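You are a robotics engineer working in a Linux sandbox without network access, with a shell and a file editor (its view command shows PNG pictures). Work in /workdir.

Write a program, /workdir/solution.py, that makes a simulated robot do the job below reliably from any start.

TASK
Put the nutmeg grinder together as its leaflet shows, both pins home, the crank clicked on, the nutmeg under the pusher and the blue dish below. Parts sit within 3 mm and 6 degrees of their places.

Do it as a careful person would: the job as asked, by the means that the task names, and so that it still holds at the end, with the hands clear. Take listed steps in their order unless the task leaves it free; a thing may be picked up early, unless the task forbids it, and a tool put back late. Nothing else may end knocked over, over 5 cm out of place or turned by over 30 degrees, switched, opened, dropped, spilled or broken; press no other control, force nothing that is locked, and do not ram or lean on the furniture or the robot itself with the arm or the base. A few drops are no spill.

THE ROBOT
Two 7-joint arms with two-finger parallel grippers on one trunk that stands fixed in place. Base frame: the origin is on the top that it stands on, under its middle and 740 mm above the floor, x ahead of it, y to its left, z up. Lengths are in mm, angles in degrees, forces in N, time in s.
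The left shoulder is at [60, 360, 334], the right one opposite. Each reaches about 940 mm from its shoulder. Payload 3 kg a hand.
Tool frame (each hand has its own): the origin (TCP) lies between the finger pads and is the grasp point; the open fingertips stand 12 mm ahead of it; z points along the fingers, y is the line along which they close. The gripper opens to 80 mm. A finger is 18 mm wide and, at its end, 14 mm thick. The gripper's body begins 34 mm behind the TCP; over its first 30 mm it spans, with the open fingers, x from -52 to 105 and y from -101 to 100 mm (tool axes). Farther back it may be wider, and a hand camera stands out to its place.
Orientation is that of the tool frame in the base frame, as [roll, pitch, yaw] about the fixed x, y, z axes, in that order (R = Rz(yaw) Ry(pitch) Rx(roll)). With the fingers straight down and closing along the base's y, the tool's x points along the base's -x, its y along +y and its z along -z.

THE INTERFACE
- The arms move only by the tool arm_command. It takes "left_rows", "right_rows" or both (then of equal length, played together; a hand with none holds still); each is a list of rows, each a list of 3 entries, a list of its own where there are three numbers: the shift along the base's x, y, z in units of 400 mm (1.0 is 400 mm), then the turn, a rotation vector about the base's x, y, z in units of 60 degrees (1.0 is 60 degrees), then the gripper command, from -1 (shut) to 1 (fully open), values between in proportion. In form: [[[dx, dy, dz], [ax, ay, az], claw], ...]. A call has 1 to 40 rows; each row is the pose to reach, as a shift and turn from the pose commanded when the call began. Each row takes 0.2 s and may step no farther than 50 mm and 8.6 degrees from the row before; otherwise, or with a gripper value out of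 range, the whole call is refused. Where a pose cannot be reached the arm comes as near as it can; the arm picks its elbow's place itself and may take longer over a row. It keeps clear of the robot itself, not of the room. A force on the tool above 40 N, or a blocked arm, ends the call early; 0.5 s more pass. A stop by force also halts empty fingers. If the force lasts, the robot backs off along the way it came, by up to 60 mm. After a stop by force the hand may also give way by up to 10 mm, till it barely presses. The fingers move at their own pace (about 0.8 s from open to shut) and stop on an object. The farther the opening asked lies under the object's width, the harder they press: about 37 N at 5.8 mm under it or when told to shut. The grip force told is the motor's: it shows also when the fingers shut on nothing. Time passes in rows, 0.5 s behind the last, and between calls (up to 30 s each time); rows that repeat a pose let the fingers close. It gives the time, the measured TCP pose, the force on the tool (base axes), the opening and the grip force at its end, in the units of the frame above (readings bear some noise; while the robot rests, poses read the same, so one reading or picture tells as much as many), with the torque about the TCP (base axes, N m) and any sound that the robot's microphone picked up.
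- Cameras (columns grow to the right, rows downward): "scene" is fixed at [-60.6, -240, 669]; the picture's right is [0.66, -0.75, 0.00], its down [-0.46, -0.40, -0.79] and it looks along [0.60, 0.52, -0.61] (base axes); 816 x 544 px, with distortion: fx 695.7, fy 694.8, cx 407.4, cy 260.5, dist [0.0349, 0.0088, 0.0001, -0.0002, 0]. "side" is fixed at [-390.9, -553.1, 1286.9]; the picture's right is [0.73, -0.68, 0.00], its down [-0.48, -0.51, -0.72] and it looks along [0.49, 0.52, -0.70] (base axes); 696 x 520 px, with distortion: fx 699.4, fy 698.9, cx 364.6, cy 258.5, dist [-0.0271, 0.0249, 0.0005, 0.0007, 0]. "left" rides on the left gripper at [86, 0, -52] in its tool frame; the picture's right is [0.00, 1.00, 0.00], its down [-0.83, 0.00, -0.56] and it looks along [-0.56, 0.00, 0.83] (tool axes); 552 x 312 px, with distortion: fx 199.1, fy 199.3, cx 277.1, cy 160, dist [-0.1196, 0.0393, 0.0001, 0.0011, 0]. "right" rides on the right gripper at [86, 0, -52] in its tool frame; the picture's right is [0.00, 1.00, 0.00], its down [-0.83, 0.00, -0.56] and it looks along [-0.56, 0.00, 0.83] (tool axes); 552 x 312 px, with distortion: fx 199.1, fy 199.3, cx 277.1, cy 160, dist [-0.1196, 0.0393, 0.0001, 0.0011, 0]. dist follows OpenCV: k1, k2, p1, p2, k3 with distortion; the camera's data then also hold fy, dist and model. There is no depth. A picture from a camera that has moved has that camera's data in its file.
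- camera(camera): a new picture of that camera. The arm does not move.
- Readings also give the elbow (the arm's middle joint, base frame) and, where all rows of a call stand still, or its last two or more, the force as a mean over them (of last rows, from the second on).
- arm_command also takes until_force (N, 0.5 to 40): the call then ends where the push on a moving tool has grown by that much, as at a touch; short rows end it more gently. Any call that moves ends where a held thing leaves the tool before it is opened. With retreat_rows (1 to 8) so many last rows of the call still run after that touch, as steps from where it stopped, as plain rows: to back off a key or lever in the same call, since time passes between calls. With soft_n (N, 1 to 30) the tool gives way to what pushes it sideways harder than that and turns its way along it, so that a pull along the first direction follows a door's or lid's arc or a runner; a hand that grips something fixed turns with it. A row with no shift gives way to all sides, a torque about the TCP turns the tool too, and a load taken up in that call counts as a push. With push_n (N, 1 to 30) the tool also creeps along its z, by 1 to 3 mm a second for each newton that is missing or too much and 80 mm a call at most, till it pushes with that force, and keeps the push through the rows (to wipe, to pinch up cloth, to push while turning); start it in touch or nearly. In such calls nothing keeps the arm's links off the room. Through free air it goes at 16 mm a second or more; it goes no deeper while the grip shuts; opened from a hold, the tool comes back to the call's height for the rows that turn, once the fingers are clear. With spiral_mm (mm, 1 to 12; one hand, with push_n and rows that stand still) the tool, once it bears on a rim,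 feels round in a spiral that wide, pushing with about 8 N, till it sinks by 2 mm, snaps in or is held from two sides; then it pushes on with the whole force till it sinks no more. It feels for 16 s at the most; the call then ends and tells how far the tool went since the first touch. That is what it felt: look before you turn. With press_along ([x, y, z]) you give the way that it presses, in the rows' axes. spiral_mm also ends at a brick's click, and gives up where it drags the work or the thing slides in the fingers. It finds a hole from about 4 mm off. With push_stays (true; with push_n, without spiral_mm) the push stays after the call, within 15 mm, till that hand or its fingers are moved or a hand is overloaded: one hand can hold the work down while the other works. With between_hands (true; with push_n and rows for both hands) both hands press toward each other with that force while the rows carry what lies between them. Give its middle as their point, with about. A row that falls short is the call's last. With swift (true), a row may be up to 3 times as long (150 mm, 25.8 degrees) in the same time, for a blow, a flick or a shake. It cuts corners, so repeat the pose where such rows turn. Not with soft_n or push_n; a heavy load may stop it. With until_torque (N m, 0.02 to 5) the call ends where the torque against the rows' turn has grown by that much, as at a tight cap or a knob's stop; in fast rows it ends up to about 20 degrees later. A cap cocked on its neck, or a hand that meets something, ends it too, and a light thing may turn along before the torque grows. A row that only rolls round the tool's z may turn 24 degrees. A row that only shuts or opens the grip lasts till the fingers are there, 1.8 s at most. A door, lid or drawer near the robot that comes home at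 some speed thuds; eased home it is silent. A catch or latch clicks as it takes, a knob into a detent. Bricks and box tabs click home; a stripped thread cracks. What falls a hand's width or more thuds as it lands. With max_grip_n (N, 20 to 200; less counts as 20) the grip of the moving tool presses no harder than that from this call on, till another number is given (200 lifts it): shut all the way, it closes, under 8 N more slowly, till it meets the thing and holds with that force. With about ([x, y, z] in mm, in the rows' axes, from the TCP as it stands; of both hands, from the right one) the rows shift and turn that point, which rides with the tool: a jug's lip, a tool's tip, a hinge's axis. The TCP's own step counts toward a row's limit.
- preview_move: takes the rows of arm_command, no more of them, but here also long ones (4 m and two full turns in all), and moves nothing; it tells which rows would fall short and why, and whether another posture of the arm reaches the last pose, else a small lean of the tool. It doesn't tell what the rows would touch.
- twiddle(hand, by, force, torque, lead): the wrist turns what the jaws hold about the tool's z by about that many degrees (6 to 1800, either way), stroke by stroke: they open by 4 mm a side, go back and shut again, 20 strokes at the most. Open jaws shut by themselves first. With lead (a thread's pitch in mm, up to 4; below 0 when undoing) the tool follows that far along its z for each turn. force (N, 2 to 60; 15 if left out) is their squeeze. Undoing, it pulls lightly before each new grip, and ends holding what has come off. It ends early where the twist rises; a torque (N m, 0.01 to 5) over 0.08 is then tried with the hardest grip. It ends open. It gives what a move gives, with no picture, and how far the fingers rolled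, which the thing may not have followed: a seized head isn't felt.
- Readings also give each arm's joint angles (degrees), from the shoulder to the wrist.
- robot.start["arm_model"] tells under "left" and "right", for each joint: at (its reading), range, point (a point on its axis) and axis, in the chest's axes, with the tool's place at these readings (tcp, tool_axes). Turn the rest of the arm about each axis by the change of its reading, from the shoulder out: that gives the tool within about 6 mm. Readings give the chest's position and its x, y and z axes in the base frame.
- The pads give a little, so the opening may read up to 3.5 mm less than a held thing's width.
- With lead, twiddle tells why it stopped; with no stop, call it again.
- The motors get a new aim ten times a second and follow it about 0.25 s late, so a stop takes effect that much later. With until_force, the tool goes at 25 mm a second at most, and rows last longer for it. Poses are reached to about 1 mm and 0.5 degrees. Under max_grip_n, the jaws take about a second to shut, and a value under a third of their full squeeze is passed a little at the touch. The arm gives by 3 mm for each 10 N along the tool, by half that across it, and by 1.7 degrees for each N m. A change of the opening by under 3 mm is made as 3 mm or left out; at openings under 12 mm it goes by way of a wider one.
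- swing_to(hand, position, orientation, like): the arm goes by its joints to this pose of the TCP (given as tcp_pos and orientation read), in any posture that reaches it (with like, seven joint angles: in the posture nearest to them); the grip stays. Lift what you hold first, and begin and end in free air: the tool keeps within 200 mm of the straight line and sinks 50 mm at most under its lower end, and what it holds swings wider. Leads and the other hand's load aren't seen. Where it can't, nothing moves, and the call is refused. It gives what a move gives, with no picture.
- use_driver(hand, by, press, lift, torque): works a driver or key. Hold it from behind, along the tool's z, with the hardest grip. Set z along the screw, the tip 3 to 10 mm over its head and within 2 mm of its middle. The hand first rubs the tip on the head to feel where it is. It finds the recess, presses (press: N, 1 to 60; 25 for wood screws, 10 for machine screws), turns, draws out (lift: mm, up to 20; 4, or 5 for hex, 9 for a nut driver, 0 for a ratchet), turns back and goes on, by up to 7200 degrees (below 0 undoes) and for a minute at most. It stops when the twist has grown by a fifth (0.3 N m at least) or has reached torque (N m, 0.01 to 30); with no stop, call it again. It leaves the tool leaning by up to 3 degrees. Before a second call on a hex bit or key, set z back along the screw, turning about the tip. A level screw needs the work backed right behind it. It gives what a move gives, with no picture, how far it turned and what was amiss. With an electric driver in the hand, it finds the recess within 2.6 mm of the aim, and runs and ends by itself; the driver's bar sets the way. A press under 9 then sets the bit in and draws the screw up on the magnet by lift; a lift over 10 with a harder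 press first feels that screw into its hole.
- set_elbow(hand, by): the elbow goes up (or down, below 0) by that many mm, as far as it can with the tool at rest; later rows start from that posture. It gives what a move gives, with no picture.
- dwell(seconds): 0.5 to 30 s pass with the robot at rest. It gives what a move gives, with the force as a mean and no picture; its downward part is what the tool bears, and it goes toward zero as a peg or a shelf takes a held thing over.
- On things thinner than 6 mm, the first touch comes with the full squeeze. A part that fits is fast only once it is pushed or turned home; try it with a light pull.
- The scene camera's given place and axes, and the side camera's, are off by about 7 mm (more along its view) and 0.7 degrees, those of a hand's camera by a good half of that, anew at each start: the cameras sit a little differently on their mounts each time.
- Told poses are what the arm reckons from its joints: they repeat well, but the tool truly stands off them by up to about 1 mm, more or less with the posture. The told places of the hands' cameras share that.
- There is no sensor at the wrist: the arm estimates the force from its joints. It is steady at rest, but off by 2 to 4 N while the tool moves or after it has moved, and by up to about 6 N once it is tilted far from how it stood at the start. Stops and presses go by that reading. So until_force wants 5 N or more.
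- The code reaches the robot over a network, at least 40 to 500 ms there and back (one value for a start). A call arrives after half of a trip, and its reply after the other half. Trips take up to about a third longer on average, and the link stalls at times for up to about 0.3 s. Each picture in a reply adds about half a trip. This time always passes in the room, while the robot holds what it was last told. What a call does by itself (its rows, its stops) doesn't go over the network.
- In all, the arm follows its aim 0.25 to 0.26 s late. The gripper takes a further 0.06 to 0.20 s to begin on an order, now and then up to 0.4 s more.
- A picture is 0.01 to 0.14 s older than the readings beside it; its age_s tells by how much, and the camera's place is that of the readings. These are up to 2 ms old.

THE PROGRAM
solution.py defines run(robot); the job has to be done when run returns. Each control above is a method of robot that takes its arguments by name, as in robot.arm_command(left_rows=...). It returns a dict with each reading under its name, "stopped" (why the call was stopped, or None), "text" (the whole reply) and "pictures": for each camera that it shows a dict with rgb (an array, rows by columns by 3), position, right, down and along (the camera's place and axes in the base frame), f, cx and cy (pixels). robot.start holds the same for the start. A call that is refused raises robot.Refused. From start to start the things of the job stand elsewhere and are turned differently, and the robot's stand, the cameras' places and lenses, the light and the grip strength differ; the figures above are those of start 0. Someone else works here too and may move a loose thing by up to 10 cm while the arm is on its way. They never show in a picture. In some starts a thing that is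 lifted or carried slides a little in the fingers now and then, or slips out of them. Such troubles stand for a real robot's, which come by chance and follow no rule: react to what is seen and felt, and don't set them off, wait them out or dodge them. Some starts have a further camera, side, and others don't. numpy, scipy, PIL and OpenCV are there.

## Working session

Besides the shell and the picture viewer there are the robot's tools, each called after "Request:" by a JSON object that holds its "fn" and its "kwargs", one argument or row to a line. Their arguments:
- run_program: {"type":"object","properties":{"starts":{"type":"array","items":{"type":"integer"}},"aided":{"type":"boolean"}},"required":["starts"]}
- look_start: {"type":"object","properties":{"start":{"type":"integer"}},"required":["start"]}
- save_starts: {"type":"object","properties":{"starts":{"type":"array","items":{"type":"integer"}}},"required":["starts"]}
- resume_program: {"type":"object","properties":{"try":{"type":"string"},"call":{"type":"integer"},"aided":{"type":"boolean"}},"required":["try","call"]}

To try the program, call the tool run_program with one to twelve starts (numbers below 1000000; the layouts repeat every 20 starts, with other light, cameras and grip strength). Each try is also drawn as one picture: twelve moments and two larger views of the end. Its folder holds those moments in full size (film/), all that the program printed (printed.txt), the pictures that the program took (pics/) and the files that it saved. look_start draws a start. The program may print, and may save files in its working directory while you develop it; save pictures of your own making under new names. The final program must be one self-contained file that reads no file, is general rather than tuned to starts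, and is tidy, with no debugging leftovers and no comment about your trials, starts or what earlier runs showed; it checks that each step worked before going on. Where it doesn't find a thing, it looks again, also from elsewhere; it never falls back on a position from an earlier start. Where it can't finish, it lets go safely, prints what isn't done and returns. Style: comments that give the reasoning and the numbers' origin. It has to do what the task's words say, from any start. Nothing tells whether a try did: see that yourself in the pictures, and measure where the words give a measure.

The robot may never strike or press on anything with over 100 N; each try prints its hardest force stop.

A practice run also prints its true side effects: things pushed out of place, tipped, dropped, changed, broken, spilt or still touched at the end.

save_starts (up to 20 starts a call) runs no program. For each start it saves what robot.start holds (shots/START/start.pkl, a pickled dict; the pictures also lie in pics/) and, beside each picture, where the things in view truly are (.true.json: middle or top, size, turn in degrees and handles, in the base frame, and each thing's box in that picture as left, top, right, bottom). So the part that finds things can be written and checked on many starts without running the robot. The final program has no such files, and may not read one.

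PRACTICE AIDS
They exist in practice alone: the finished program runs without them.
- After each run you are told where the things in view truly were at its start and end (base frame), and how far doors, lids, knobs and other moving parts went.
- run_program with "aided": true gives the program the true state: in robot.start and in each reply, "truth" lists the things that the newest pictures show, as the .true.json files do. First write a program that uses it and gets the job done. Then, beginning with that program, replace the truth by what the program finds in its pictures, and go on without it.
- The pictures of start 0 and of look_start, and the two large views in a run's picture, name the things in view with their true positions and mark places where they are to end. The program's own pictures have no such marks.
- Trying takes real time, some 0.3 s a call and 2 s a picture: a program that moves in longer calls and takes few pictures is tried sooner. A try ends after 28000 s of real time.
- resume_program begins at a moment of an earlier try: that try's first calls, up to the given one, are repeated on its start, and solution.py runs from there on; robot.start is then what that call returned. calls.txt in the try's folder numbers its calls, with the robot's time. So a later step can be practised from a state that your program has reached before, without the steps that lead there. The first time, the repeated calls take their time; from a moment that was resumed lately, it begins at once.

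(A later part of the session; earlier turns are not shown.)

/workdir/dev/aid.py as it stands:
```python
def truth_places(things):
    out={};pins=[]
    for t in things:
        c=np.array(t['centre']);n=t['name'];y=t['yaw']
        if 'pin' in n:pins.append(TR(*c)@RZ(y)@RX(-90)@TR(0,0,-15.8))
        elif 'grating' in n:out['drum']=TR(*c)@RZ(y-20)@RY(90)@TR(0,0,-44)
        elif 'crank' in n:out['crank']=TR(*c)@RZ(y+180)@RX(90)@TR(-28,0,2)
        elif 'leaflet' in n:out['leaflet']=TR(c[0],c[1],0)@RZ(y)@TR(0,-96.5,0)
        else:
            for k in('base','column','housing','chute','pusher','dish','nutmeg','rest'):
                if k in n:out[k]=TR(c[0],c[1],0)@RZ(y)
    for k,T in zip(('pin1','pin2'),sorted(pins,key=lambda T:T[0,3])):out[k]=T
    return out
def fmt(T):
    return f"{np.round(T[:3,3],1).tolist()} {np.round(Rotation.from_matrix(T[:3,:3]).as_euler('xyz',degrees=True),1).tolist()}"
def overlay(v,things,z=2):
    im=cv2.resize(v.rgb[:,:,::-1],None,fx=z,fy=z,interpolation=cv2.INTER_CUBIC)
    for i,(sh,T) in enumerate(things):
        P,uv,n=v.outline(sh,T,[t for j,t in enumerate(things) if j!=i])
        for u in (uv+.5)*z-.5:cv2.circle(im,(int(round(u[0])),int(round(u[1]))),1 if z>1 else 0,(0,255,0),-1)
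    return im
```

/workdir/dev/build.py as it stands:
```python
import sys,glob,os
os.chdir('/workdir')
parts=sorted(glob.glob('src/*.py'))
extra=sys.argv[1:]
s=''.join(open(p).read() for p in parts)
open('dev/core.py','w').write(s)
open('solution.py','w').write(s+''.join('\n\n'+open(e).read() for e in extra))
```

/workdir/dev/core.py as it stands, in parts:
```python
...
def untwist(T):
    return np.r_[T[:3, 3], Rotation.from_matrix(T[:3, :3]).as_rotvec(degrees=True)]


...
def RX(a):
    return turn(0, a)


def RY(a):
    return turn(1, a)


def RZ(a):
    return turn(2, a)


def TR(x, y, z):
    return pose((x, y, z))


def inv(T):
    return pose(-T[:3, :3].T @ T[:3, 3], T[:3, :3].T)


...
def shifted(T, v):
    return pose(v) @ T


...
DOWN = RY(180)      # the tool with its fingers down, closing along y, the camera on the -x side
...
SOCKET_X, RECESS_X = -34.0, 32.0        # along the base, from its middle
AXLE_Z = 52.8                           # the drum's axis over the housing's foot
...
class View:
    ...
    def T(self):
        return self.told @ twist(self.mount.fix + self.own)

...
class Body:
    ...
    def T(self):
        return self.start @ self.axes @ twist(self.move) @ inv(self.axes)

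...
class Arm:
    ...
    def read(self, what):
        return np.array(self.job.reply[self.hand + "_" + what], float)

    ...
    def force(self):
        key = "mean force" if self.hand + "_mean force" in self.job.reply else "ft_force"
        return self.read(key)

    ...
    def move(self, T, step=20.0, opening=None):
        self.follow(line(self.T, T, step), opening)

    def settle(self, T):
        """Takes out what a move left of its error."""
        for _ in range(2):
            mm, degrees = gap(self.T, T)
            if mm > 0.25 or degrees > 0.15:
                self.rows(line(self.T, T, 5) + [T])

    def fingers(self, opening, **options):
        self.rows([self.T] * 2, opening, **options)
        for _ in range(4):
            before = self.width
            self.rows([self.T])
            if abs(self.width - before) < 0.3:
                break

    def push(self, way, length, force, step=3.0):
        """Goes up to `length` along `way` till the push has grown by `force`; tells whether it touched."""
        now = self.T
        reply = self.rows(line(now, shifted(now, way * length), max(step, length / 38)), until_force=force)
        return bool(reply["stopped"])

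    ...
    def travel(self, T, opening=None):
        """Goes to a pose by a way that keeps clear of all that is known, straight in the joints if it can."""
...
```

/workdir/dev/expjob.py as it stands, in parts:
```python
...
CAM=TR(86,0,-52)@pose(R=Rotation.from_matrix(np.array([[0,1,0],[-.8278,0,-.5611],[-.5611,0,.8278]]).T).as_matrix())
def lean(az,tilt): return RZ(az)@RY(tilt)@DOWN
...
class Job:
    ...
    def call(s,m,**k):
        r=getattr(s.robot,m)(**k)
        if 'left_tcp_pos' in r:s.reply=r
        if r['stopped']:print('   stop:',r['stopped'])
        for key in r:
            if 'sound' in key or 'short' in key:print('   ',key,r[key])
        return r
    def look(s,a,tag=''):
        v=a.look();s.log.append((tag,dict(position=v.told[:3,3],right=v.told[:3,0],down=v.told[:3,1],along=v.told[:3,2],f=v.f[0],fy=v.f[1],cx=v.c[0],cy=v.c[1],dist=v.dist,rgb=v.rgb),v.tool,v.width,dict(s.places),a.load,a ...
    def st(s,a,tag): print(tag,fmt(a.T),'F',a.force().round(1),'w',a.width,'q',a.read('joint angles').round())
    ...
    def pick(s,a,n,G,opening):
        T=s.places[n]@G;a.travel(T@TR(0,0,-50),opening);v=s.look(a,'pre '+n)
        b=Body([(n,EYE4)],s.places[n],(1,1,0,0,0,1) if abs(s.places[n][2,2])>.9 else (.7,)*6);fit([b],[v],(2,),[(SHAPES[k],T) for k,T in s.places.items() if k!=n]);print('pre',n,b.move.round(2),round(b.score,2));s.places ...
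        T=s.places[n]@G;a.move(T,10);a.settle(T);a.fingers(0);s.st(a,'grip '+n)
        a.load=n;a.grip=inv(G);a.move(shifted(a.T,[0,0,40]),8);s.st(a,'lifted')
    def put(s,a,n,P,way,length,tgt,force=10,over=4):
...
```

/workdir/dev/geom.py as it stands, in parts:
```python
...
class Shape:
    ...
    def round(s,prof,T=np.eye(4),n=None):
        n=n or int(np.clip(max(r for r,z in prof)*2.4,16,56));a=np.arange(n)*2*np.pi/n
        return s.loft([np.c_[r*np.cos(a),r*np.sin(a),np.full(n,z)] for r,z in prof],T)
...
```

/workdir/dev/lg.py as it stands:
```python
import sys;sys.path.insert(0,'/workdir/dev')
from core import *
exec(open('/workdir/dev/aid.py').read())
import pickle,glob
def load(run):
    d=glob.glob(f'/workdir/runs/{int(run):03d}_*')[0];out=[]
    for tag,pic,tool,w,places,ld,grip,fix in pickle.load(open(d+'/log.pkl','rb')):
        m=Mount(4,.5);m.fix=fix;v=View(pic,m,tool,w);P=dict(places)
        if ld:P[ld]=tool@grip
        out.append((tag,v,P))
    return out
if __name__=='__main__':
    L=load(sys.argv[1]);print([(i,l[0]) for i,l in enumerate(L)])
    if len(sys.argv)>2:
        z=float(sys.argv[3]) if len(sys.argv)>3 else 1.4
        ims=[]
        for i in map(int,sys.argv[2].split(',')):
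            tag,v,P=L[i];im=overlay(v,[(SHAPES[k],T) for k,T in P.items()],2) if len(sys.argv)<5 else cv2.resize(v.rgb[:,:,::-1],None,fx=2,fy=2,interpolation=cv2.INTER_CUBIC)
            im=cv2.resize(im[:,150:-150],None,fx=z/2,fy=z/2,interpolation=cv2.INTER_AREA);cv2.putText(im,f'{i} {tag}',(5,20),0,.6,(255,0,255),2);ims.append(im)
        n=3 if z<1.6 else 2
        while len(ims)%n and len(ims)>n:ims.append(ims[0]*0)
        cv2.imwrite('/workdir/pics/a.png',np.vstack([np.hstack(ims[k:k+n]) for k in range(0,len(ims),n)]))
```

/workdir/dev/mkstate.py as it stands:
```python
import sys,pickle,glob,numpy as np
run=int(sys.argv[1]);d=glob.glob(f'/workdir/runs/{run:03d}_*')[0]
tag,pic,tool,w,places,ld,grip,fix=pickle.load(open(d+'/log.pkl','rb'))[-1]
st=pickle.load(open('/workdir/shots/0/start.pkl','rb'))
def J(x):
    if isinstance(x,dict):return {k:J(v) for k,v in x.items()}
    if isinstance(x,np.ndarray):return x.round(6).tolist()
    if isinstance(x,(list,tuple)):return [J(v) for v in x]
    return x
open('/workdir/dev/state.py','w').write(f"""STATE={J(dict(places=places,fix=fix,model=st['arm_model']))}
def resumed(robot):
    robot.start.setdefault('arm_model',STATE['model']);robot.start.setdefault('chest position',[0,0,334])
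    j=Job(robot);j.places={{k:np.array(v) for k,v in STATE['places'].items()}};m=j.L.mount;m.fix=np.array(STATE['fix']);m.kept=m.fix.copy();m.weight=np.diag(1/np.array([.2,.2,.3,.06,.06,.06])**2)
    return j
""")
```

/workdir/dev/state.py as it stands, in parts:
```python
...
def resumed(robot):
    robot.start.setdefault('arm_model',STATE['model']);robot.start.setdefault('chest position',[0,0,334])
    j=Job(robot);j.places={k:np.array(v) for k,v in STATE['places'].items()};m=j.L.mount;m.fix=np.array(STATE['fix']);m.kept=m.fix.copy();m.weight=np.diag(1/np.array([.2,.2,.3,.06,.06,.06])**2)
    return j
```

View /workdir/pics/a.png

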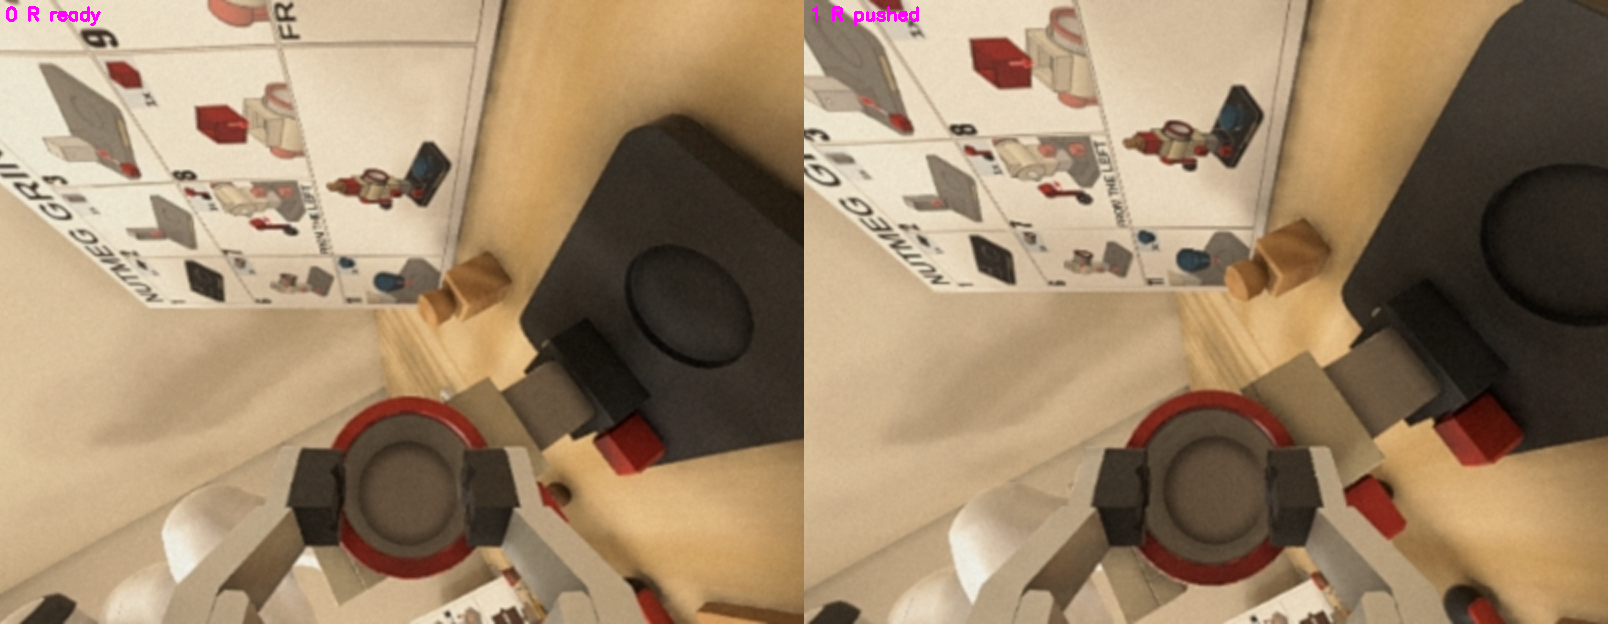

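View /workdir/runs/011_start0/film.png

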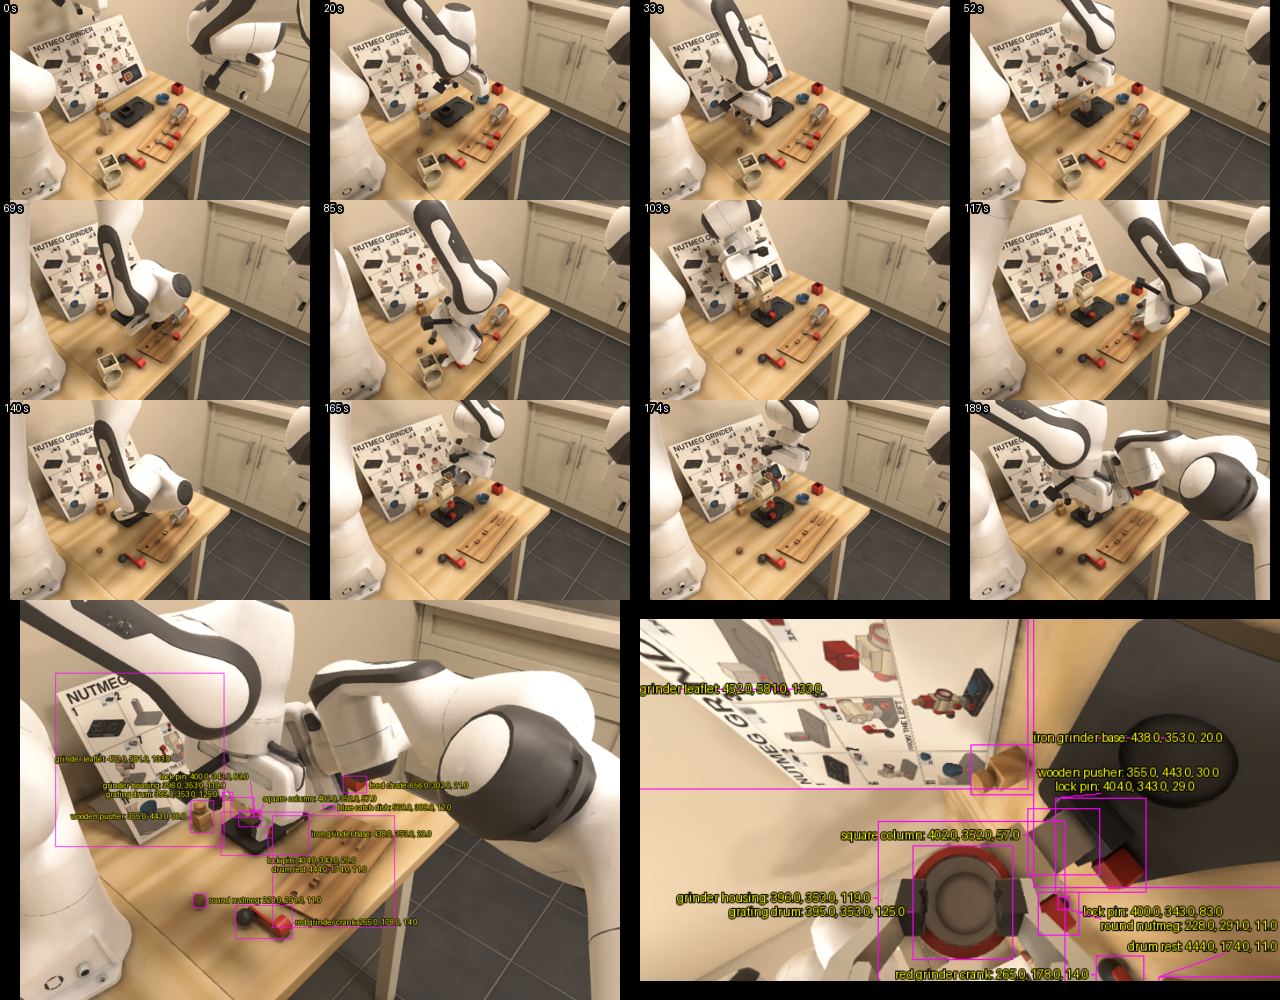

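```bash
cd /workdir; tail -12 runs/011_start0/calls.txt
cat > dev/exp3.py <<'E'
def tr(j,names):
    for t in j.reply.get('truth',[]):
        if any(n in t['name'] for n in names):print('    T',t['name'],np.round(t['centre'],1),t['yaw'],t['size'])
def run(robot):
    j=resumed(robot);L=j.L;R=j.R;P=j.places;R.opening=30
    try:
        col=P['base']@TR(SOCKET_X,0,0);ax=col[:3,0]
        M=col@TR(39.5,0,72.5+AXLE_Z)@RZ(180);P['drum']=M@RY(90);T=M@RX(-60)@lean(0,-30)@TR(9,0,-12)
        for k in range(4):
            hit=R.push(-ax,2,6,1);j.st(R,'R pushed');print(' off',(R.T[:3,3]-T[:3,3]).round(1));j.call('camera',camera='scene');tr(j,['drum','housing','base'])
            if np.dot(R.force(),ax)>3.5 or hit:break
        R.move(shifted(T,ax*8),3);j.st(R,'R back');j.call('camera',camera='right');tr(j,['drum','housing','base','column'])
        R.move(T,3);R.settle(T);j.st(R,'R at');j.call('camera',camera='right');tr(j,['drum','housing','base','column'])
        G=RX(-90)@TR(55.5,14,3.5)@lean(-90,15)
        j.pick(L,'crank',G,50)
        H=col@TR(-51.8,0,72.5+AXLE_Z)@RZ(90)@RX(90)
        j.put(L,'crank',H,ax,20,['housing','drum'],7,-3);j.st(R,'R');j.call('camera',camera='left');tr(j,['drum','housing','crank'])
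    finally:
        pickle.dump(j.log,open('log.pkl','wb'))
E
python3 dev/build.py dev/aid.py dev/expjob.py dev/state.py dev/exp3.py
```

```text
117 171.0 s arm_command
118 171.8 s arm_command
119 173.5 s arm_command
120 173.6 s camera
121 173.7 s camera
122 176.1 s arm_command
123 182.8 s arm_command
124 185.7 s arm_command
125 185.8 s camera
126 188.8 s arm_command
127 188.9 s camera
128 189.0 s camera
```

Request:
{"fn": "resume_program", "kwargs": {
  "try": "011_start0",
  "call": 128,
  "aided": true
}}

```text
start 0: the program ran to its end; ended at 220 s after 29 calls; force stops 0; side effects: grater drum is still touched; grater crank is still touched; picture: runs/012_start0/film.png
truly, at the start (base frame, mm): iron grinder base middle [438.0, 352.0, 20.0], turned 0.0 degrees; square column middle [305.0, 348.0, 40.0], turned 3.0 degrees; lock pin middle [385.0, 148.0, 19.0], turned 11.0 degrees; grinder housing middle [184.0, 179.0, 47.0], turned -108.0 degrees; lock pin middle [434.0, 157.0, 19.0], turned 11.0 degrees; grating drum middle [505.0, 185.0, 39.0], turned -149.0 degrees; feed chute middle [656.0, 302.0, 21.0], turned 90.0 degrees; round nutmeg middle [228.0, 291.0, 11.0], turned 177.0 degrees; wooden pusher middle [355.0, 443.0, 30.0], turned 177.0 degrees; blue catch dish middle [568.0, 309.0, 12.0], turned -136.0 degrees; red grinder crank middle [265.0, 178.0, 14.0], turned -90.0 degrees; grinder leaflet middle [452.0, 581.0, 133.0], turned 0.0 degrees; drum rest middle [446.0, 174.0, 11.0], turned 11.0 degrees
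truly, at the end (base frame, mm): iron grinder base middle [438.0, 353.0, 20.0], turned 0.0 degrees; square column middle [403.0, 352.0, 56.0], turned 0.0 degrees; lock pin middle [404.0, 342.0, 29.0], turned -1.0 degrees; grinder housing middle [400.0, 353.0, 119.0], turned 0.0 degrees; lock pin middle [403.0, 343.0, 83.0], turned -2.0 degrees; grating drum middle [400.0, 353.0, 125.0], turned -86.0 degrees; feed chute middle [656.0, 302.0, 21.0], turned 90.0 degrees; round nutmeg middle [228.0, 291.0, 11.0], turned 177.0 degrees; wooden pusher middle [355.0, 443.0, 30.0], turned 177.0 degrees; blue catch dish middle [568.0, 309.0, 12.0], turned -136.0 degrees; red grinder crank middle [348.0, 381.0, 125.0], turned -91.0 degrees; grinder leaflet middle [452.0, 581.0, 133.0], turned 0.0 degrees; drum rest middle [444.0, 174.0, 11.0], turned 9.0 degrees
.] 0.0 [150.0, 104.0, 39.0]
    T grinder housing [396. 353. 119.] 0.0 [54.0, 56.0, 93.0]
    T grating drum [394. 353. 125.] -141.0 [51.0, 51.0, 88.0]
    T drum rest [444. 174.  11.] 9.0 [250.0, 110.0, 21.0]
R pushed [452.0, 346.3, 130.5] [-116.7, 13.9, 25.9] F [5.  2.4 3.8] w 29.4 q [  29.   66.   38.   70.   43.   45. -186.]
 off [-5.3 -1.4  2.3]
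    T iron grinder base [438. 353.  20.] 0.0 [150.0, 104.0, 39.0]
    T grinder housing [395. 353. 119.] -1.0 [54.0, 56.0, 93.0]
    T grating drum [394. 353. 125.] -142.0 [51.0, 51.0, 88.0]
    T drum rest [444. 174.  11.] 9.0 [250.0, 110.0, 21.0]
R back [460.4, 349.0, 126.1] [-116.3, 15.0, 26.6] F [-2.  -0.2  1.1] w 29.7 q [  42.   63.   14.   64.   65.   57. -190.]
    T iron grinder base [438. 353.  20.] 0.0 [150.0, 104.0, 39.0]
    T square column [404. 352.  56.] 0.0 [30.0, 30.0, 80.0]
    T grinder housing [402. 353. 119.] 0.0 [54.0, 56.0, 93.0]
    T grating drum [401. 353. 124.] -82.0 [51.0, 51.0, 88.0]
    T drum rest [444. 174.  11.] 9.0 [250.0, 110.0, 21.0]
R at [457.1, 347.7, 127.9] [-116.5, 14.4, 26.5] F [-0.9 -0.5  1. ] w 29.7 q [  42.   62.   15.   66.   65.   56. -191.]
    T iron grinder base [438. 353.  20.] 0.0 [150.0, 104.0, 39.0]
    T square column [404. 352.  56.] -1.0 [30.0, 30.0, 80.0]
    T grinder housing [400. 353. 119.] -1.0 [54.0, 56.0, 93.0]
    T grating drum [399. 353. 124.] -97.0 [51.0, 51.0, 88.0]
    T drum rest [444. 174.  11.] 9.0 [250.0, 110.0, 21.0]
pre crank [ 0.15  0.06 -0.04  0.13  0.32 -0.13] 0.48
grip crank [252.6, 206.2, 17.0] [-179.9, -15.6, -179.9] F [-1.4 -0.5 -1.1] w 26.7 q [ 22.  12.  17. 170.  32.  12.   8.]
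lifted [251.9, 206.4, 57.0] [-179.9, -15.6, -179.9] F [-1.5 -2.  -0.8] w 26.7 q [ 23.  -0.  16. 173.  28.  22.  12.]
put crank held [ 0.18 -0.11  0.13  0.13 -0.13 -0.08] 0.38 target [0. 0. 0. 0. 0. 0.] 0.0 [ 0.08  0.01  0.   -0.    0.01  0.  ]
before [314.8, 408.6, 129.1] [179.7, -14.9, 179.7] F [-0.2 -0.9 -0.1] w 26.7 q [ -7. -18.  -3. 172.  -6.  41.  -5.]
pushed [335.8, 409.3, 128.3] [179.6, -14.9, 179.6] F [-2.4 -2.3 -1.9] w 26.7 q [ -6. -14.  -3. 168.  -5.  41.  -5.]
  off [-3.05  0.31 -0.79]
R [458.0, 347.4, 128.0] [-116.5, 14.5, 26.4] F [ 0.  -0.5  1.1] w 30.0 q [  42.   62.   15.   65.   65.   56. -191.]
    T grinder housing [401. 353. 119.] 0.0 [54.0, 56.0, 93.0]
    T grating drum [400. 353. 125.] -86.0 [51.0, 51.0, 88.0]
    T red grinder crank [348. 381. 125.] -91.0 [84.0, 28.0, 48.0]
    T drum rest [444. 174.  11.] 9.0 [250.0, 110.0, 21.0]
```

```bash
cd /workdir; python3 dev/lg.py 12 0,1,2 1.5; tail -3 runs/012_start0/calls.txt; python3 dev/mkstate.py 12
cat > dev/exp3.py <<'E'
def tr(j,names):
    for t in j.reply.get('truth',[]):
        if any(n in t['name'] for n in names) and 'rest' not in t['name']:print('    T',t['name'],np.round(t['centre'],1),t['yaw'],t['size'])
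def run(robot):
    j=resumed(robot);L=j.L;R=j.R;P=j.places;R.opening=30;L.opening=0
    try:
        col=P['base']@TR(SOCKET_X,0,0);ax=col[:3,0];l0=L.T;r0=R.T
        for k in range(1,9):
            def row(a,T):
                return [((T[:3,3]-a.T[:3,3])/400).tolist(),(untwist(T@inv(a.T))[3:]/60).tolist(),a.opening/40-1]
            a,b=row(L,shifted(l0,ax*k*1.2)),row(R,shifted(r0,-ax*k*1.2))
            r=j.call('arm_command',left_rows=[a]*3,right_rows=[b]*3)
            print(k,'L',(L.T[:3,3]-l0[:3,3]).round(1),L.force().round(1),L.read('moment'),'R',(R.T[:3,3]-r0[:3,3]).round(1),R.force().round(1),[l for l in r['text'].split('\n') if not l.startswith(('left_','right_','chest','time'))])
            j.call('camera',camera='left');tr(j,['drum','housing','crank'])
            if 'click' in r['text'] or abs(L.force()@ax)>28:break
        print(list(r.keys()))
    finally:
        pickle.dump(j.log,open('log.pkl','wb'))
E
python3 dev/build.py dev/aid.py dev/expjob.py dev/state.py dev/exp3.py
```

```text
[(0, 'pre crank'), (1, 'put crank'), (2, 'in crank')]
155 220.2 s arm_command
156 220.3 s camera
157 220.4 s camera
```

View /workdir/pics/a.png

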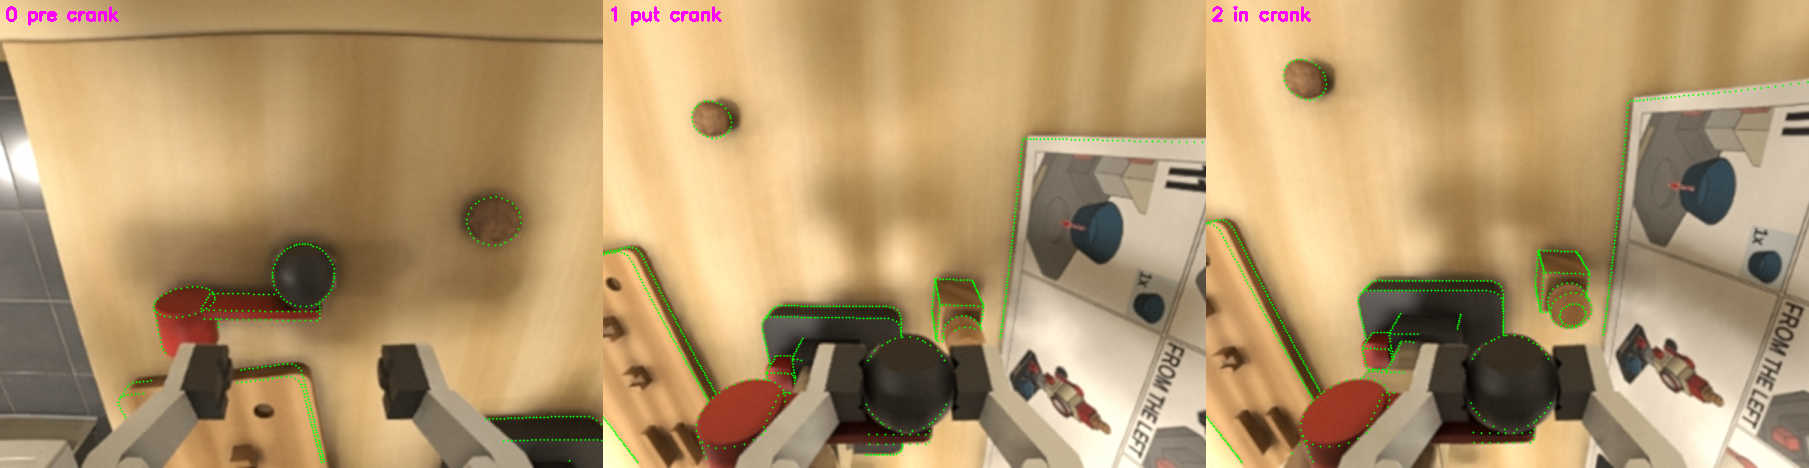

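Request:
{"fn": "resume_program", "kwargs": {
  "try": "012_start0",
  "call": 157,
  "aided": true
}}

```text
start 0: the program ran to its end; ended at 229 s after 14 calls; force stops 0; side effects: grater drum is still touched; grater crank is still touched; picture: runs/013_start0/film.png
truly, at the start (base frame, mm): iron grinder base middle [438.0, 352.0, 20.0], turned 0.0 degrees; square column middle [305.0, 348.0, 40.0], turned 3.0 degrees; lock pin middle [385.0, 148.0, 19.0], turned 11.0 degrees; grinder housing middle [184.0, 179.0, 47.0], turned -108.0 degrees; lock pin middle [434.0, 157.0, 19.0], turned 11.0 degrees; grating drum middle [505.0, 185.0, 39.0], turned -149.0 degrees; feed chute middle [656.0, 302.0, 21.0], turned 90.0 degrees; round nutmeg middle [228.0, 291.0, 11.0], turned 177.0 degrees; wooden pusher middle [355.0, 443.0, 30.0], turned 177.0 degrees; blue catch dish middle [568.0, 309.0, 12.0], turned -136.0 degrees; red grinder crank middle [265.0, 178.0, 14.0], turned -90.0 degrees; grinder leaflet middle [452.0, 581.0, 133.0], turned 0.0 degrees; drum rest middle [446.0, 174.0, 11.0], turned 11.0 degrees
truly, at the end (base frame, mm): iron grinder base middle [438.0, 353.0, 20.0], turned 0.0 degrees; square column middle [403.0, 352.0, 56.0], turned 0.0 degrees; lock pin middle [404.0, 343.0, 29.0], turned -1.0 degrees; grinder housing middle [400.0, 351.0, 119.0], turned -1.0 degrees; lock pin middle [402.0, 342.0, 83.0], turned -2.0 degrees; grating drum middle [399.0, 351.0, 124.0], turned -93.0 degrees; feed chute middle [656.0, 302.0, 21.0], turned 90.0 degrees; round nutmeg middle [228.0, 291.0, 11.0], turned 177.0 degrees; wooden pusher middle [355.0, 443.0, 30.0], turned 177.0 degrees; red grinder crank middle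 [350.0, 381.0, 125.0], turned -95.0 degrees; grinder leaflet middle [452.0, 581.0, 133.0], turned 0.0 degrees; drum rest middle [444.0, 174.0, 11.0], turned 9.0 degrees
he tool's z of: [210.0, -130.0]", "right joints allow a turn about the tool's z of: [310.0, -20.0]"]
    T grinder housing [401. 353. 119.] 0.0 [54.0, 56.0, 93.0]
    T grating drum [400. 352. 124.] -90.0 [51.0, 51.0, 88.0]
    T red grinder crank [349. 381. 125.] -93.0 [84.0, 28.0, 48.0]
4 L [ 3.7  0.1 -0.4] [-13.8   1.7  -1. ] [-0.05 -0.02 -0.4 ] R [-2.2 -1.4  0.6] [13.6 -3.2  2.6] ["left joints allow a turn about the tool's z of: [210.0, -130.0]", "right joints allow a turn about the tool's z of: [310.0, -20.0]"]
    T grinder housing [399. 352. 119.] 0.0 [54.0, 56.0, 93.0]
    T grating drum [398. 351. 125.] -91.0 [51.0, 51.0, 88.0]
    T red grinder crank [349. 380. 125.] -94.0 [84.0, 28.0, 48.0]
5 L [ 4.3  0.6 -0.5] [-17.8   4.8  -1.1] [-0.19  0.   -0.35] R [-2.6 -1.9  0.7] [17.5 -5.8  2.1] ["left joints allow a turn about the tool's z of: [210.0, -130.0]", "right joints allow a turn about the tool's z of: [310.0, -20.0]", 'heard: snap']
    T grinder housing [399. 352. 119.] 0.0 [54.0, 56.0, 93.0]
    T grating drum [398. 351. 125.] -93.0 [51.0, 51.0, 88.0]
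    T red grinder crank [349. 381. 125.] -95.0 [84.0, 28.0, 48.0]
6 L [ 4.7  0.2 -0.4] [-23.9   8.5  -0.4] [-0.15 -0.04 -0.45] R [-2.8 -2.8  0.8] [23.6 -8.8  3.7] ["left joints allow a turn about the tool's z of: [210.0, -130.0]", "right joints allow a turn about the tool's z of: [310.0, -20.0]"]
    T grinder housing [399. 351. 119.] 0.0 [54.0, 56.0, 93.0]
    T grating drum [398. 351. 125.] -93.0 [51.0, 51.0, 88.0]
    T red grinder crank [349. 380. 125.] -95.0 [84.0, 28.0, 48.0]
7 L [ 5.9  0.9 -0.8] [-32.   10.4   0.1] [-0.1  -0.03 -0.66] R [-2.9 -2.9  0.7] [ 31.4 -11.7   4.3] ["left joints allow a turn about the tool's z of: [210.0, -130.0]", "right joints allow a turn about the tool's z of: [310.0, -20.0]"]
    T grinder housing [400. 351. 119.] -1.0 [54.0, 56.0, 93.0]
    T grating drum [399. 351. 124.] -93.0 [51.0, 51.0, 88.0]
    T red grinder crank [350. 381. 125.] -95.0 [84.0, 28.0, 48.0]
['stopped', 'text', 'time', 'left_tcp_pos', 'left_orientation', 'left_ft_force', 'left_mean force', 'left_moment', 'left_width', 'left_gripper_force', 'left_joint angles', 'left_elbow', 'right_tcp_pos', 'right_orientation', 'right_ft_force', 'right_mean force', 'right_moment', 'right_width', 'right_gripper_force', 'right_joint angles', 'right_elbow', "left joints allow a turn about the tool's z of", "right joints allow a turn about the tool's z of", 'chest position', 'chest axes', 'truth', 'pictures']
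```

```bash
cd /workdir; head -12 runs/013_start0/printed.txt | cut -c1-110; tail -16 runs/013_start0/calls.txt
cat > dev/exp3.py <<'E'
def tr(j,names):
    for t in j.reply.get('truth',[]):
        if any(n in t['name'] for n in names) and 'rest' not in t['name']:print('    T',t['name'],np.round(t['centre'],1),t['yaw'],t['size'])
def run(robot):
    j=resumed(robot);L=j.L;R=j.R;P=j.places;R.opening=30;L.opening=0
    try:
        col=P['base']@TR(SOCKET_X,0,0);ax=col[:3,0];l0=L.T;r0=R.T
        def row(a,T):
            return [((T[:3,3]-a.T[:3,3])/400).tolist(),(untwist(T@inv(a.T))[3:]/60).tolist(),a.opening/40-1]
        j.call('arm_command',left_rows=[row(L,l0)]*3,right_rows=[row(R,shifted(r0,ax*2))]*3);j.st(L,'L');j.st(R,'R')
        R.move(shifted(R.T,ax*30),5);j.st(L,'L');R.travel(TR(480,-220,300)@DOWN)
        j.call('camera',camera='scene');tr(j,['drum','housing','crank'])
        L.fingers(45);j.call('camera',camera='scene');tr(j,['drum','housing','crank'])
        L.move(L.T@TR(0,0,-60),10);j.call('camera',camera='scene');tr(j,['drum','housing','crank'])
        j.call('dwell',seconds=5);j.call('camera',camera='scene');tr(j,['drum','housing','crank'])
        P['crank']=col@TR(-51.8,0,72.5+AXLE_Z)@RZ(90)@RX(90)
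        for az,t,d in((-90,45,200),(-60,40,200),(-120,40,200)):
            T=lean(az,t);T[:3,3]=col[:3,3]+[0,0,110]-(T@CAM)[:3,2]*d-(T@CAM)[:3,3]
            try:L.travel(T);j.look(L,'see')
            except Trouble as e:print(e)
    finally:
        pickle.dump(j.log,open('log.pkl','wb'))
E
sed -i "s/        for key in r:/        if 'heard' in r['text']:print('   ',[l for l in r['text'].split('\\\\n') if 'heard' in l],'heard' in r)\n        for key in r:/" dev/expjob.py; sed -n 9,16p dev/expjob.py
python3 dev/build.py dev/aid.py dev/expjob.py dev/state.py dev/exp3.py
```

```text
1 L [ 0.2  0.1 -0.8] [-4.5 -1.6 -1.6] [ 0.08  0.06 -0.18] R [-0.5 -0.8  0. ] [ 2.4 -0.6  1.3] ["left joints al
    T grinder housing [400. 353. 119.] 0.0 [54.0, 56.0, 93.0]
    T grating drum [400. 352. 124.] -90.0 [51.0, 51.0, 88.0]
    T red grinder crank [348. 381. 125.] -91.0 [84.0, 28.0, 48.0]
2 L [ 0.8 -0.1  0. ] [-7.  -1.7 -2.7] [ 0.01  0.12 -0.38] R [-0.5 -1.2  0.3] [ 5.8 -1.3  1. ] ["left joints al
    T grinder housing [401. 353. 119.] 0.0 [54.0, 56.0, 93.0]
    T grating drum [400. 352. 125.] -88.0 [51.0, 51.0, 88.0]
    T red grinder crank [348. 381. 125.] -91.0 [84.0, 28.0, 48.0]
3 L [ 2.5  0.2 -0.7] [-10.9  -0.3  -2.1] [ 0.08  0.12 -0.48] R [-0.8 -0.5  0.1] [ 9.6 -2.   0.8] ["left joints
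    T grinder housing [401. 353. 119.] 0.0 [54.0, 56.0, 93.0]
    T grating drum [400. 352. 124.] -90.0 [51.0, 51.0, 88.0]
    T red grinder crank [349. 381. 125.] -93.0 [84.0, 28.0, 48.0]
156 220.3 s camera
157 220.4 s camera
158 221.6 s arm_command
159 221.7 s camera
160 222.9 s arm_command
161 223.0 s camera
162 224.2 s arm_command
163 224.3 s camera
164 225.5 s arm_command
165 225.6 s camera
166 226.8 s arm_command
167 226.8 s camera
168 228.1 s arm_command
169 228.1 s camera
170 229.3 s arm_command
171 229.4 s camera
    def call(s,m,**k):
        r=getattr(s.robot,m)(**k)
        if 'left_tcp_pos' in r:s.reply=r
        if r['stopped']:print('   stop:',r['stopped'])
        if 'heard' in r['text']:print('   ',[l for l in r['text'].split('\n') if 'heard' in l],'heard' in r)
        for key in r:
            if 'sound' in key or 'short' in key:print('   ',key,r[key])
        return r
```

Request:
{"fn": "resume_program", "kwargs": {
  "try": "013_start0",
  "call": 167,
  "aided": true
}}

```text
start 0: the program crashed; ended at 230 s after 2 calls; force stops 0; side effects: grater crank is still touched; picture: runs/014_start0/film.png
truly, at the start (base frame, mm): iron grinder base middle [438.0, 352.0, 20.0], turned 0.0 degrees; square column middle [305.0, 348.0, 40.0], turned 3.0 degrees; lock pin middle [385.0, 148.0, 19.0], turned 11.0 degrees; grinder housing middle [184.0, 179.0, 47.0], turned -108.0 degrees; lock pin middle [434.0, 157.0, 19.0], turned 11.0 degrees; grating drum middle [505.0, 185.0, 39.0], turned -149.0 degrees; feed chute middle [656.0, 302.0, 21.0], turned 90.0 degrees; round nutmeg middle [228.0, 291.0, 11.0], turned 177.0 degrees; wooden pusher middle [355.0, 443.0, 30.0], turned 177.0 degrees; blue catch dish middle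 [568.0, 309.0, 12.0], turned -136.0 degrees; red grinder crank middle [265.0, 178.0, 14.0], turned -90.0 degrees; grinder leaflet middle [452.0, 581.0, 133.0], turned 0.0 degrees; drum rest middle [446.0, 174.0, 11.0], turned 11.0 degrees
truly, at the end (base frame, mm): iron grinder base middle [438.0, 353.0, 20.0], turned 0.0 degrees; square column middle [405.0, 352.0, 57.0], turned 0.0 degrees; lock pin middle [404.0, 343.0, 29.0], turned -1.0 degrees; grinder housing middle [406.0, 350.0, 119.0], turned -2.0 degrees; lock pin middle [406.0, 341.0, 83.0], turned -3.0 degrees; grating drum middle [406.0, 350.0, 125.0], turned -79.0 degrees; feed chute middle [656.0, 302.0, 21.0], turned 90.0 degrees; round nutmeg middle [228.0, 291.0, 11.0], turned 177.0 degrees; wooden pusher middle [355.0, 443.0, 30.0], turned 177.0 degrees; blue catch dish middle [568.0, 309.0, 12.0], turned -136.0 degrees; red grinder crank middle [356.0, 380.0, 127.0], turned -93.0 degrees; grinder leaflet middle [452.0, 581.0, 133.0], turned 0.0 degrees; drum rest middle [444.0, 174.0, 11.0], turned 9.0 degrees
L [340.4, 409.7, 128.2] [179.7, -15.2, 179.7] F [-16.6   4.8  -1.2] w 26.7 q [ -6. -13.  -3. 167.  -5.  41.  -5.]
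R [456.0, 345.7, 128.4] [-116.7, 14.5, 26.2] F [15.4 -5.8  2.8] w 30.0 q [  42.   61.   15.   67.   65.   55. -191.]
Traceback (most recent call last):
  File "solution.py", line 858, in run
    R.move(shifted(R.T,ax*30),5);j.st(L,'L');R.travel(TR(480,-220,300)@DOWN)
    ~~~~~~^^^^^^^^^^^^^^^^^^^^^^
  File "solution.py", line 633, in move
    self.follow(line(self.T, T, step), opening)
    ~~~~~~~~~~~^^^^^^^^^^^^^^^^^^^^^^^^^^^^^^^^
  File "solution.py", line 629, in follow
    raise Trouble(f"the {self.hand} arm did not get where it was sent ({reply['stopped']})")
<run_path>.Trouble: the right arm did not get where it was sent (None)
```

```bash
cd /workdir; python3 - <<'E'
s=open('dev/exp3.py').read()
a=s.index("        j.call('arm_command',left_rows=[row(L,l0)]");b=s.index("        R.move(shifted(R.T,ax*30),5)")
s=s[:a]+"""        for k in range(6):
            f=(R.force()-L.force())@ax/2
            if f<3:break
            j.call('arm_command',left_rows=[[(-ax*1.3/400).tolist(),[0,0,0],-1]]*3,right_rows=[[(ax*2.2/400).tolist(),[0,0,0],30/40-1]]*3);j.st(L,'L');j.st(R,'R')
"""+s[b:]
open('dev/exp3.py','w').write(s)
E
python3 dev/build.py dev/aid.py dev/expjob.py dev/state.py dev/exp3.py
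```

```text
(no output)
```

Request:
{"fn": "resume_program", "kwargs": {
  "try": "013_start0",
  "call": 167,
  "aided": true
}}

```text
start 0: the program ran to its end; ended at 265 s after 23 calls; force stops 0; side effects: none; picture: runs/015_start0/film.png
truly, at the start (base frame, mm): iron grinder base middle [438.0, 352.0, 20.0], turned 0.0 degrees; square column middle [305.0, 348.0, 40.0], turned 3.0 degrees; lock pin middle [385.0, 148.0, 19.0], turned 11.0 degrees; grinder housing middle [184.0, 179.0, 47.0], turned -108.0 degrees; lock pin middle [434.0, 157.0, 19.0], turned 11.0 degrees; grating drum middle [505.0, 185.0, 39.0], turned -149.0 degrees; feed chute middle [656.0, 302.0, 21.0], turned 90.0 degrees; round nutmeg middle [228.0, 291.0, 11.0], turned 177.0 degrees; wooden pusher middle [355.0, 443.0, 30.0], turned 177.0 degrees; blue catch dish middle [568.0, 309.0, 12.0], turned -136.0 degrees; red grinder crank middle [265.0, 178.0, 14.0], turned -90.0 degrees; grinder leaflet middle [452.0, 581.0, 133.0], turned 0.0 degrees; drum rest middle [446.0, 174.0, 11.0], turned 11.0 degrees
truly, at the end (base frame, mm): iron grinder base middle [438.0, 353.0, 20.0], turned 0.0 degrees; square column middle [404.0, 352.0, 56.0], turned 0.0 degrees; lock pin middle [404.0, 342.0, 29.0], turned -1.0 degrees; grinder housing middle [402.0, 352.0, 119.0], turned -1.0 degrees; lock pin middle [404.0, 342.0, 83.0], turned -1.0 degrees; grating drum middle [401.0, 352.0, 124.0], turned 89.0 degrees; feed chute middle [656.0, 302.0, 21.0], turned 90.0 degrees; round nutmeg middle [228.0, 291.0, 11.0], turned 177.0 degrees; wooden pusher middle [355.0, 443.0, 30.0], turned 177.0 degrees; blue catch dish middle [568.0, 309.0, 12.0], turned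 -136.0 degrees; red grinder crank middle [350.0, 355.0, 96.0], turned -92.0 degrees; drum rest middle [444.0, 174.0, 11.0], turned 9.0 degrees; grinder leaflet middle [452.0, 581.0, 133.0], turned 0.0 degrees
L [339.8, 409.5, 128.7] [179.6, -15.2, 180.0] F [-15.    5.2  -2.3] w 26.7 q [ -6. -13.  -3. 167.  -5.  41.  -5.]
R [455.8, 346.2, 128.4] [-116.6, 14.6, 26.2] F [14.5 -6.3  3.7] w 30.0 q [  42.   61.   15.   66.   65.   55. -191.]
L [339.5, 409.5, 128.8] [179.4, -15.1, -179.7] F [-13.    5.   -2.2] w 26.7 q [ -6. -13.  -3. 167.  -5.  41.  -4.]
R [455.9, 346.5, 128.3] [-116.5, 14.5, 26.4] F [11.6 -6.1  3.4] w 30.0 q [  42.   62.   15.   66.   65.   55. -191.]
L [339.5, 409.6, 129.1] [179.4, -15.0, -179.5] F [-10.6   5.3  -2.1] w 26.7 q [ -6. -13.  -3. 167.  -5.  41.  -4.]
R [456.1, 347.0, 128.2] [-116.5, 14.6, 26.5] F [ 9.1 -6.1  3.1] w 30.0 q [  42.   62.   15.   66.   65.   56. -191.]
L [339.3, 409.7, 129.1] [179.5, -14.8, -179.3] F [-7.   4.2 -1.6] w 26.7 q [ -6. -13.  -3. 167.  -5.  41.  -4.]
R [456.6, 348.0, 127.9] [-116.4, 14.7, 26.7] F [ 5.9 -5.4  2.9] w 30.0 q [  42.   62.   15.   65.   65.   56. -191.]
L [338.9, 409.6, 129.6] [179.5, -14.7, -179.2] F [-3.5  2.3 -2.3] w 26.7 q [ -6. -14.  -3. 167.  -5.  41.  -4.]
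R [456.9, 348.9, 127.6] [-116.2, 14.8, 26.9] F [ 3.6 -3.9  3.3] w 30.0 q [  42.   63.   15.   65.   64.   56. -190.]
L [337.8, 408.9, 130.2] [179.6, -14.5, -179.3] F [-1.7  1.2 -2.6] w 26.7 q [ -6. -14.  -3. 168.  -5.  41.  -4.]
R [456.7, 350.7, 126.3] [-116.1, 14.8, 27.0] F [ 0.3 -2.3  2.1] w 29.7 q [  42.   63.   15.   64.   64.   56. -190.]
L [338.3, 408.7, 130.2] [179.6, -14.5, -179.5] F [-0.3  0.3 -2.1] w 26.7 q [ -6. -14.  -3. 168.  -5.  41.  -4.]
    T grinder housing [399. 351. 119.] -1.0 [54.0, 56.0, 93.0]
    T grating drum [399. 351. 126.] -84.0 [51.0, 51.0, 88.0]
    T red grinder crank [349. 381. 127.] -92.0 [84.0, 28.0, 48.0]
    T grinder housing [402. 352. 119.] -1.0 [54.0, 56.0, 93.0]
    T grating drum [401. 352. 124.] 89.0 [51.0, 51.0, 88.0]
    T red grinder crank [350. 355.  96.] -92.0 [84.0, 28.0, 48.0]
    T grinder housing [402. 352. 119.] -1.0 [54.0, 56.0, 93.0]
    T grating drum [401. 352. 124.] 89.0 [51.0, 51.0, 88.0]
    T red grinder crank [350. 355.  96.] -92.0 [84.0, 28.0, 48.0]
    T grinder housing [402. 352. 119.] -1.0 [54.0, 56.0, 93.0]
    T grating drum [401. 352. 124.] 89.0 [51.0, 51.0, 88.0]
    T red grinder crank [350. 355.  96.] -92.0 [84.0, 28.0, 48.0]
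```

```bash
cd /workdir; python3 dev/lg.py 15; python3 - <<'E'
import sys;sys.path.insert(0,'dev')
from lg import *
L=load(15)
ims=[cv2.resize(v.rgb[60:260,150:400,::-1],None,fx=2.6,fy=2.6,interpolation=cv2.INTER_CUBIC) for t,v,P in L]
cv2.imwrite('pics/a.png',np.hstack(ims))
E
tail -2 runs/015_start0/calls.txt
```

```text
[(0, 'see'), (1, 'see'), (2, 'see')]
189 264.5 s arm_command
190 264.5 s camera
```

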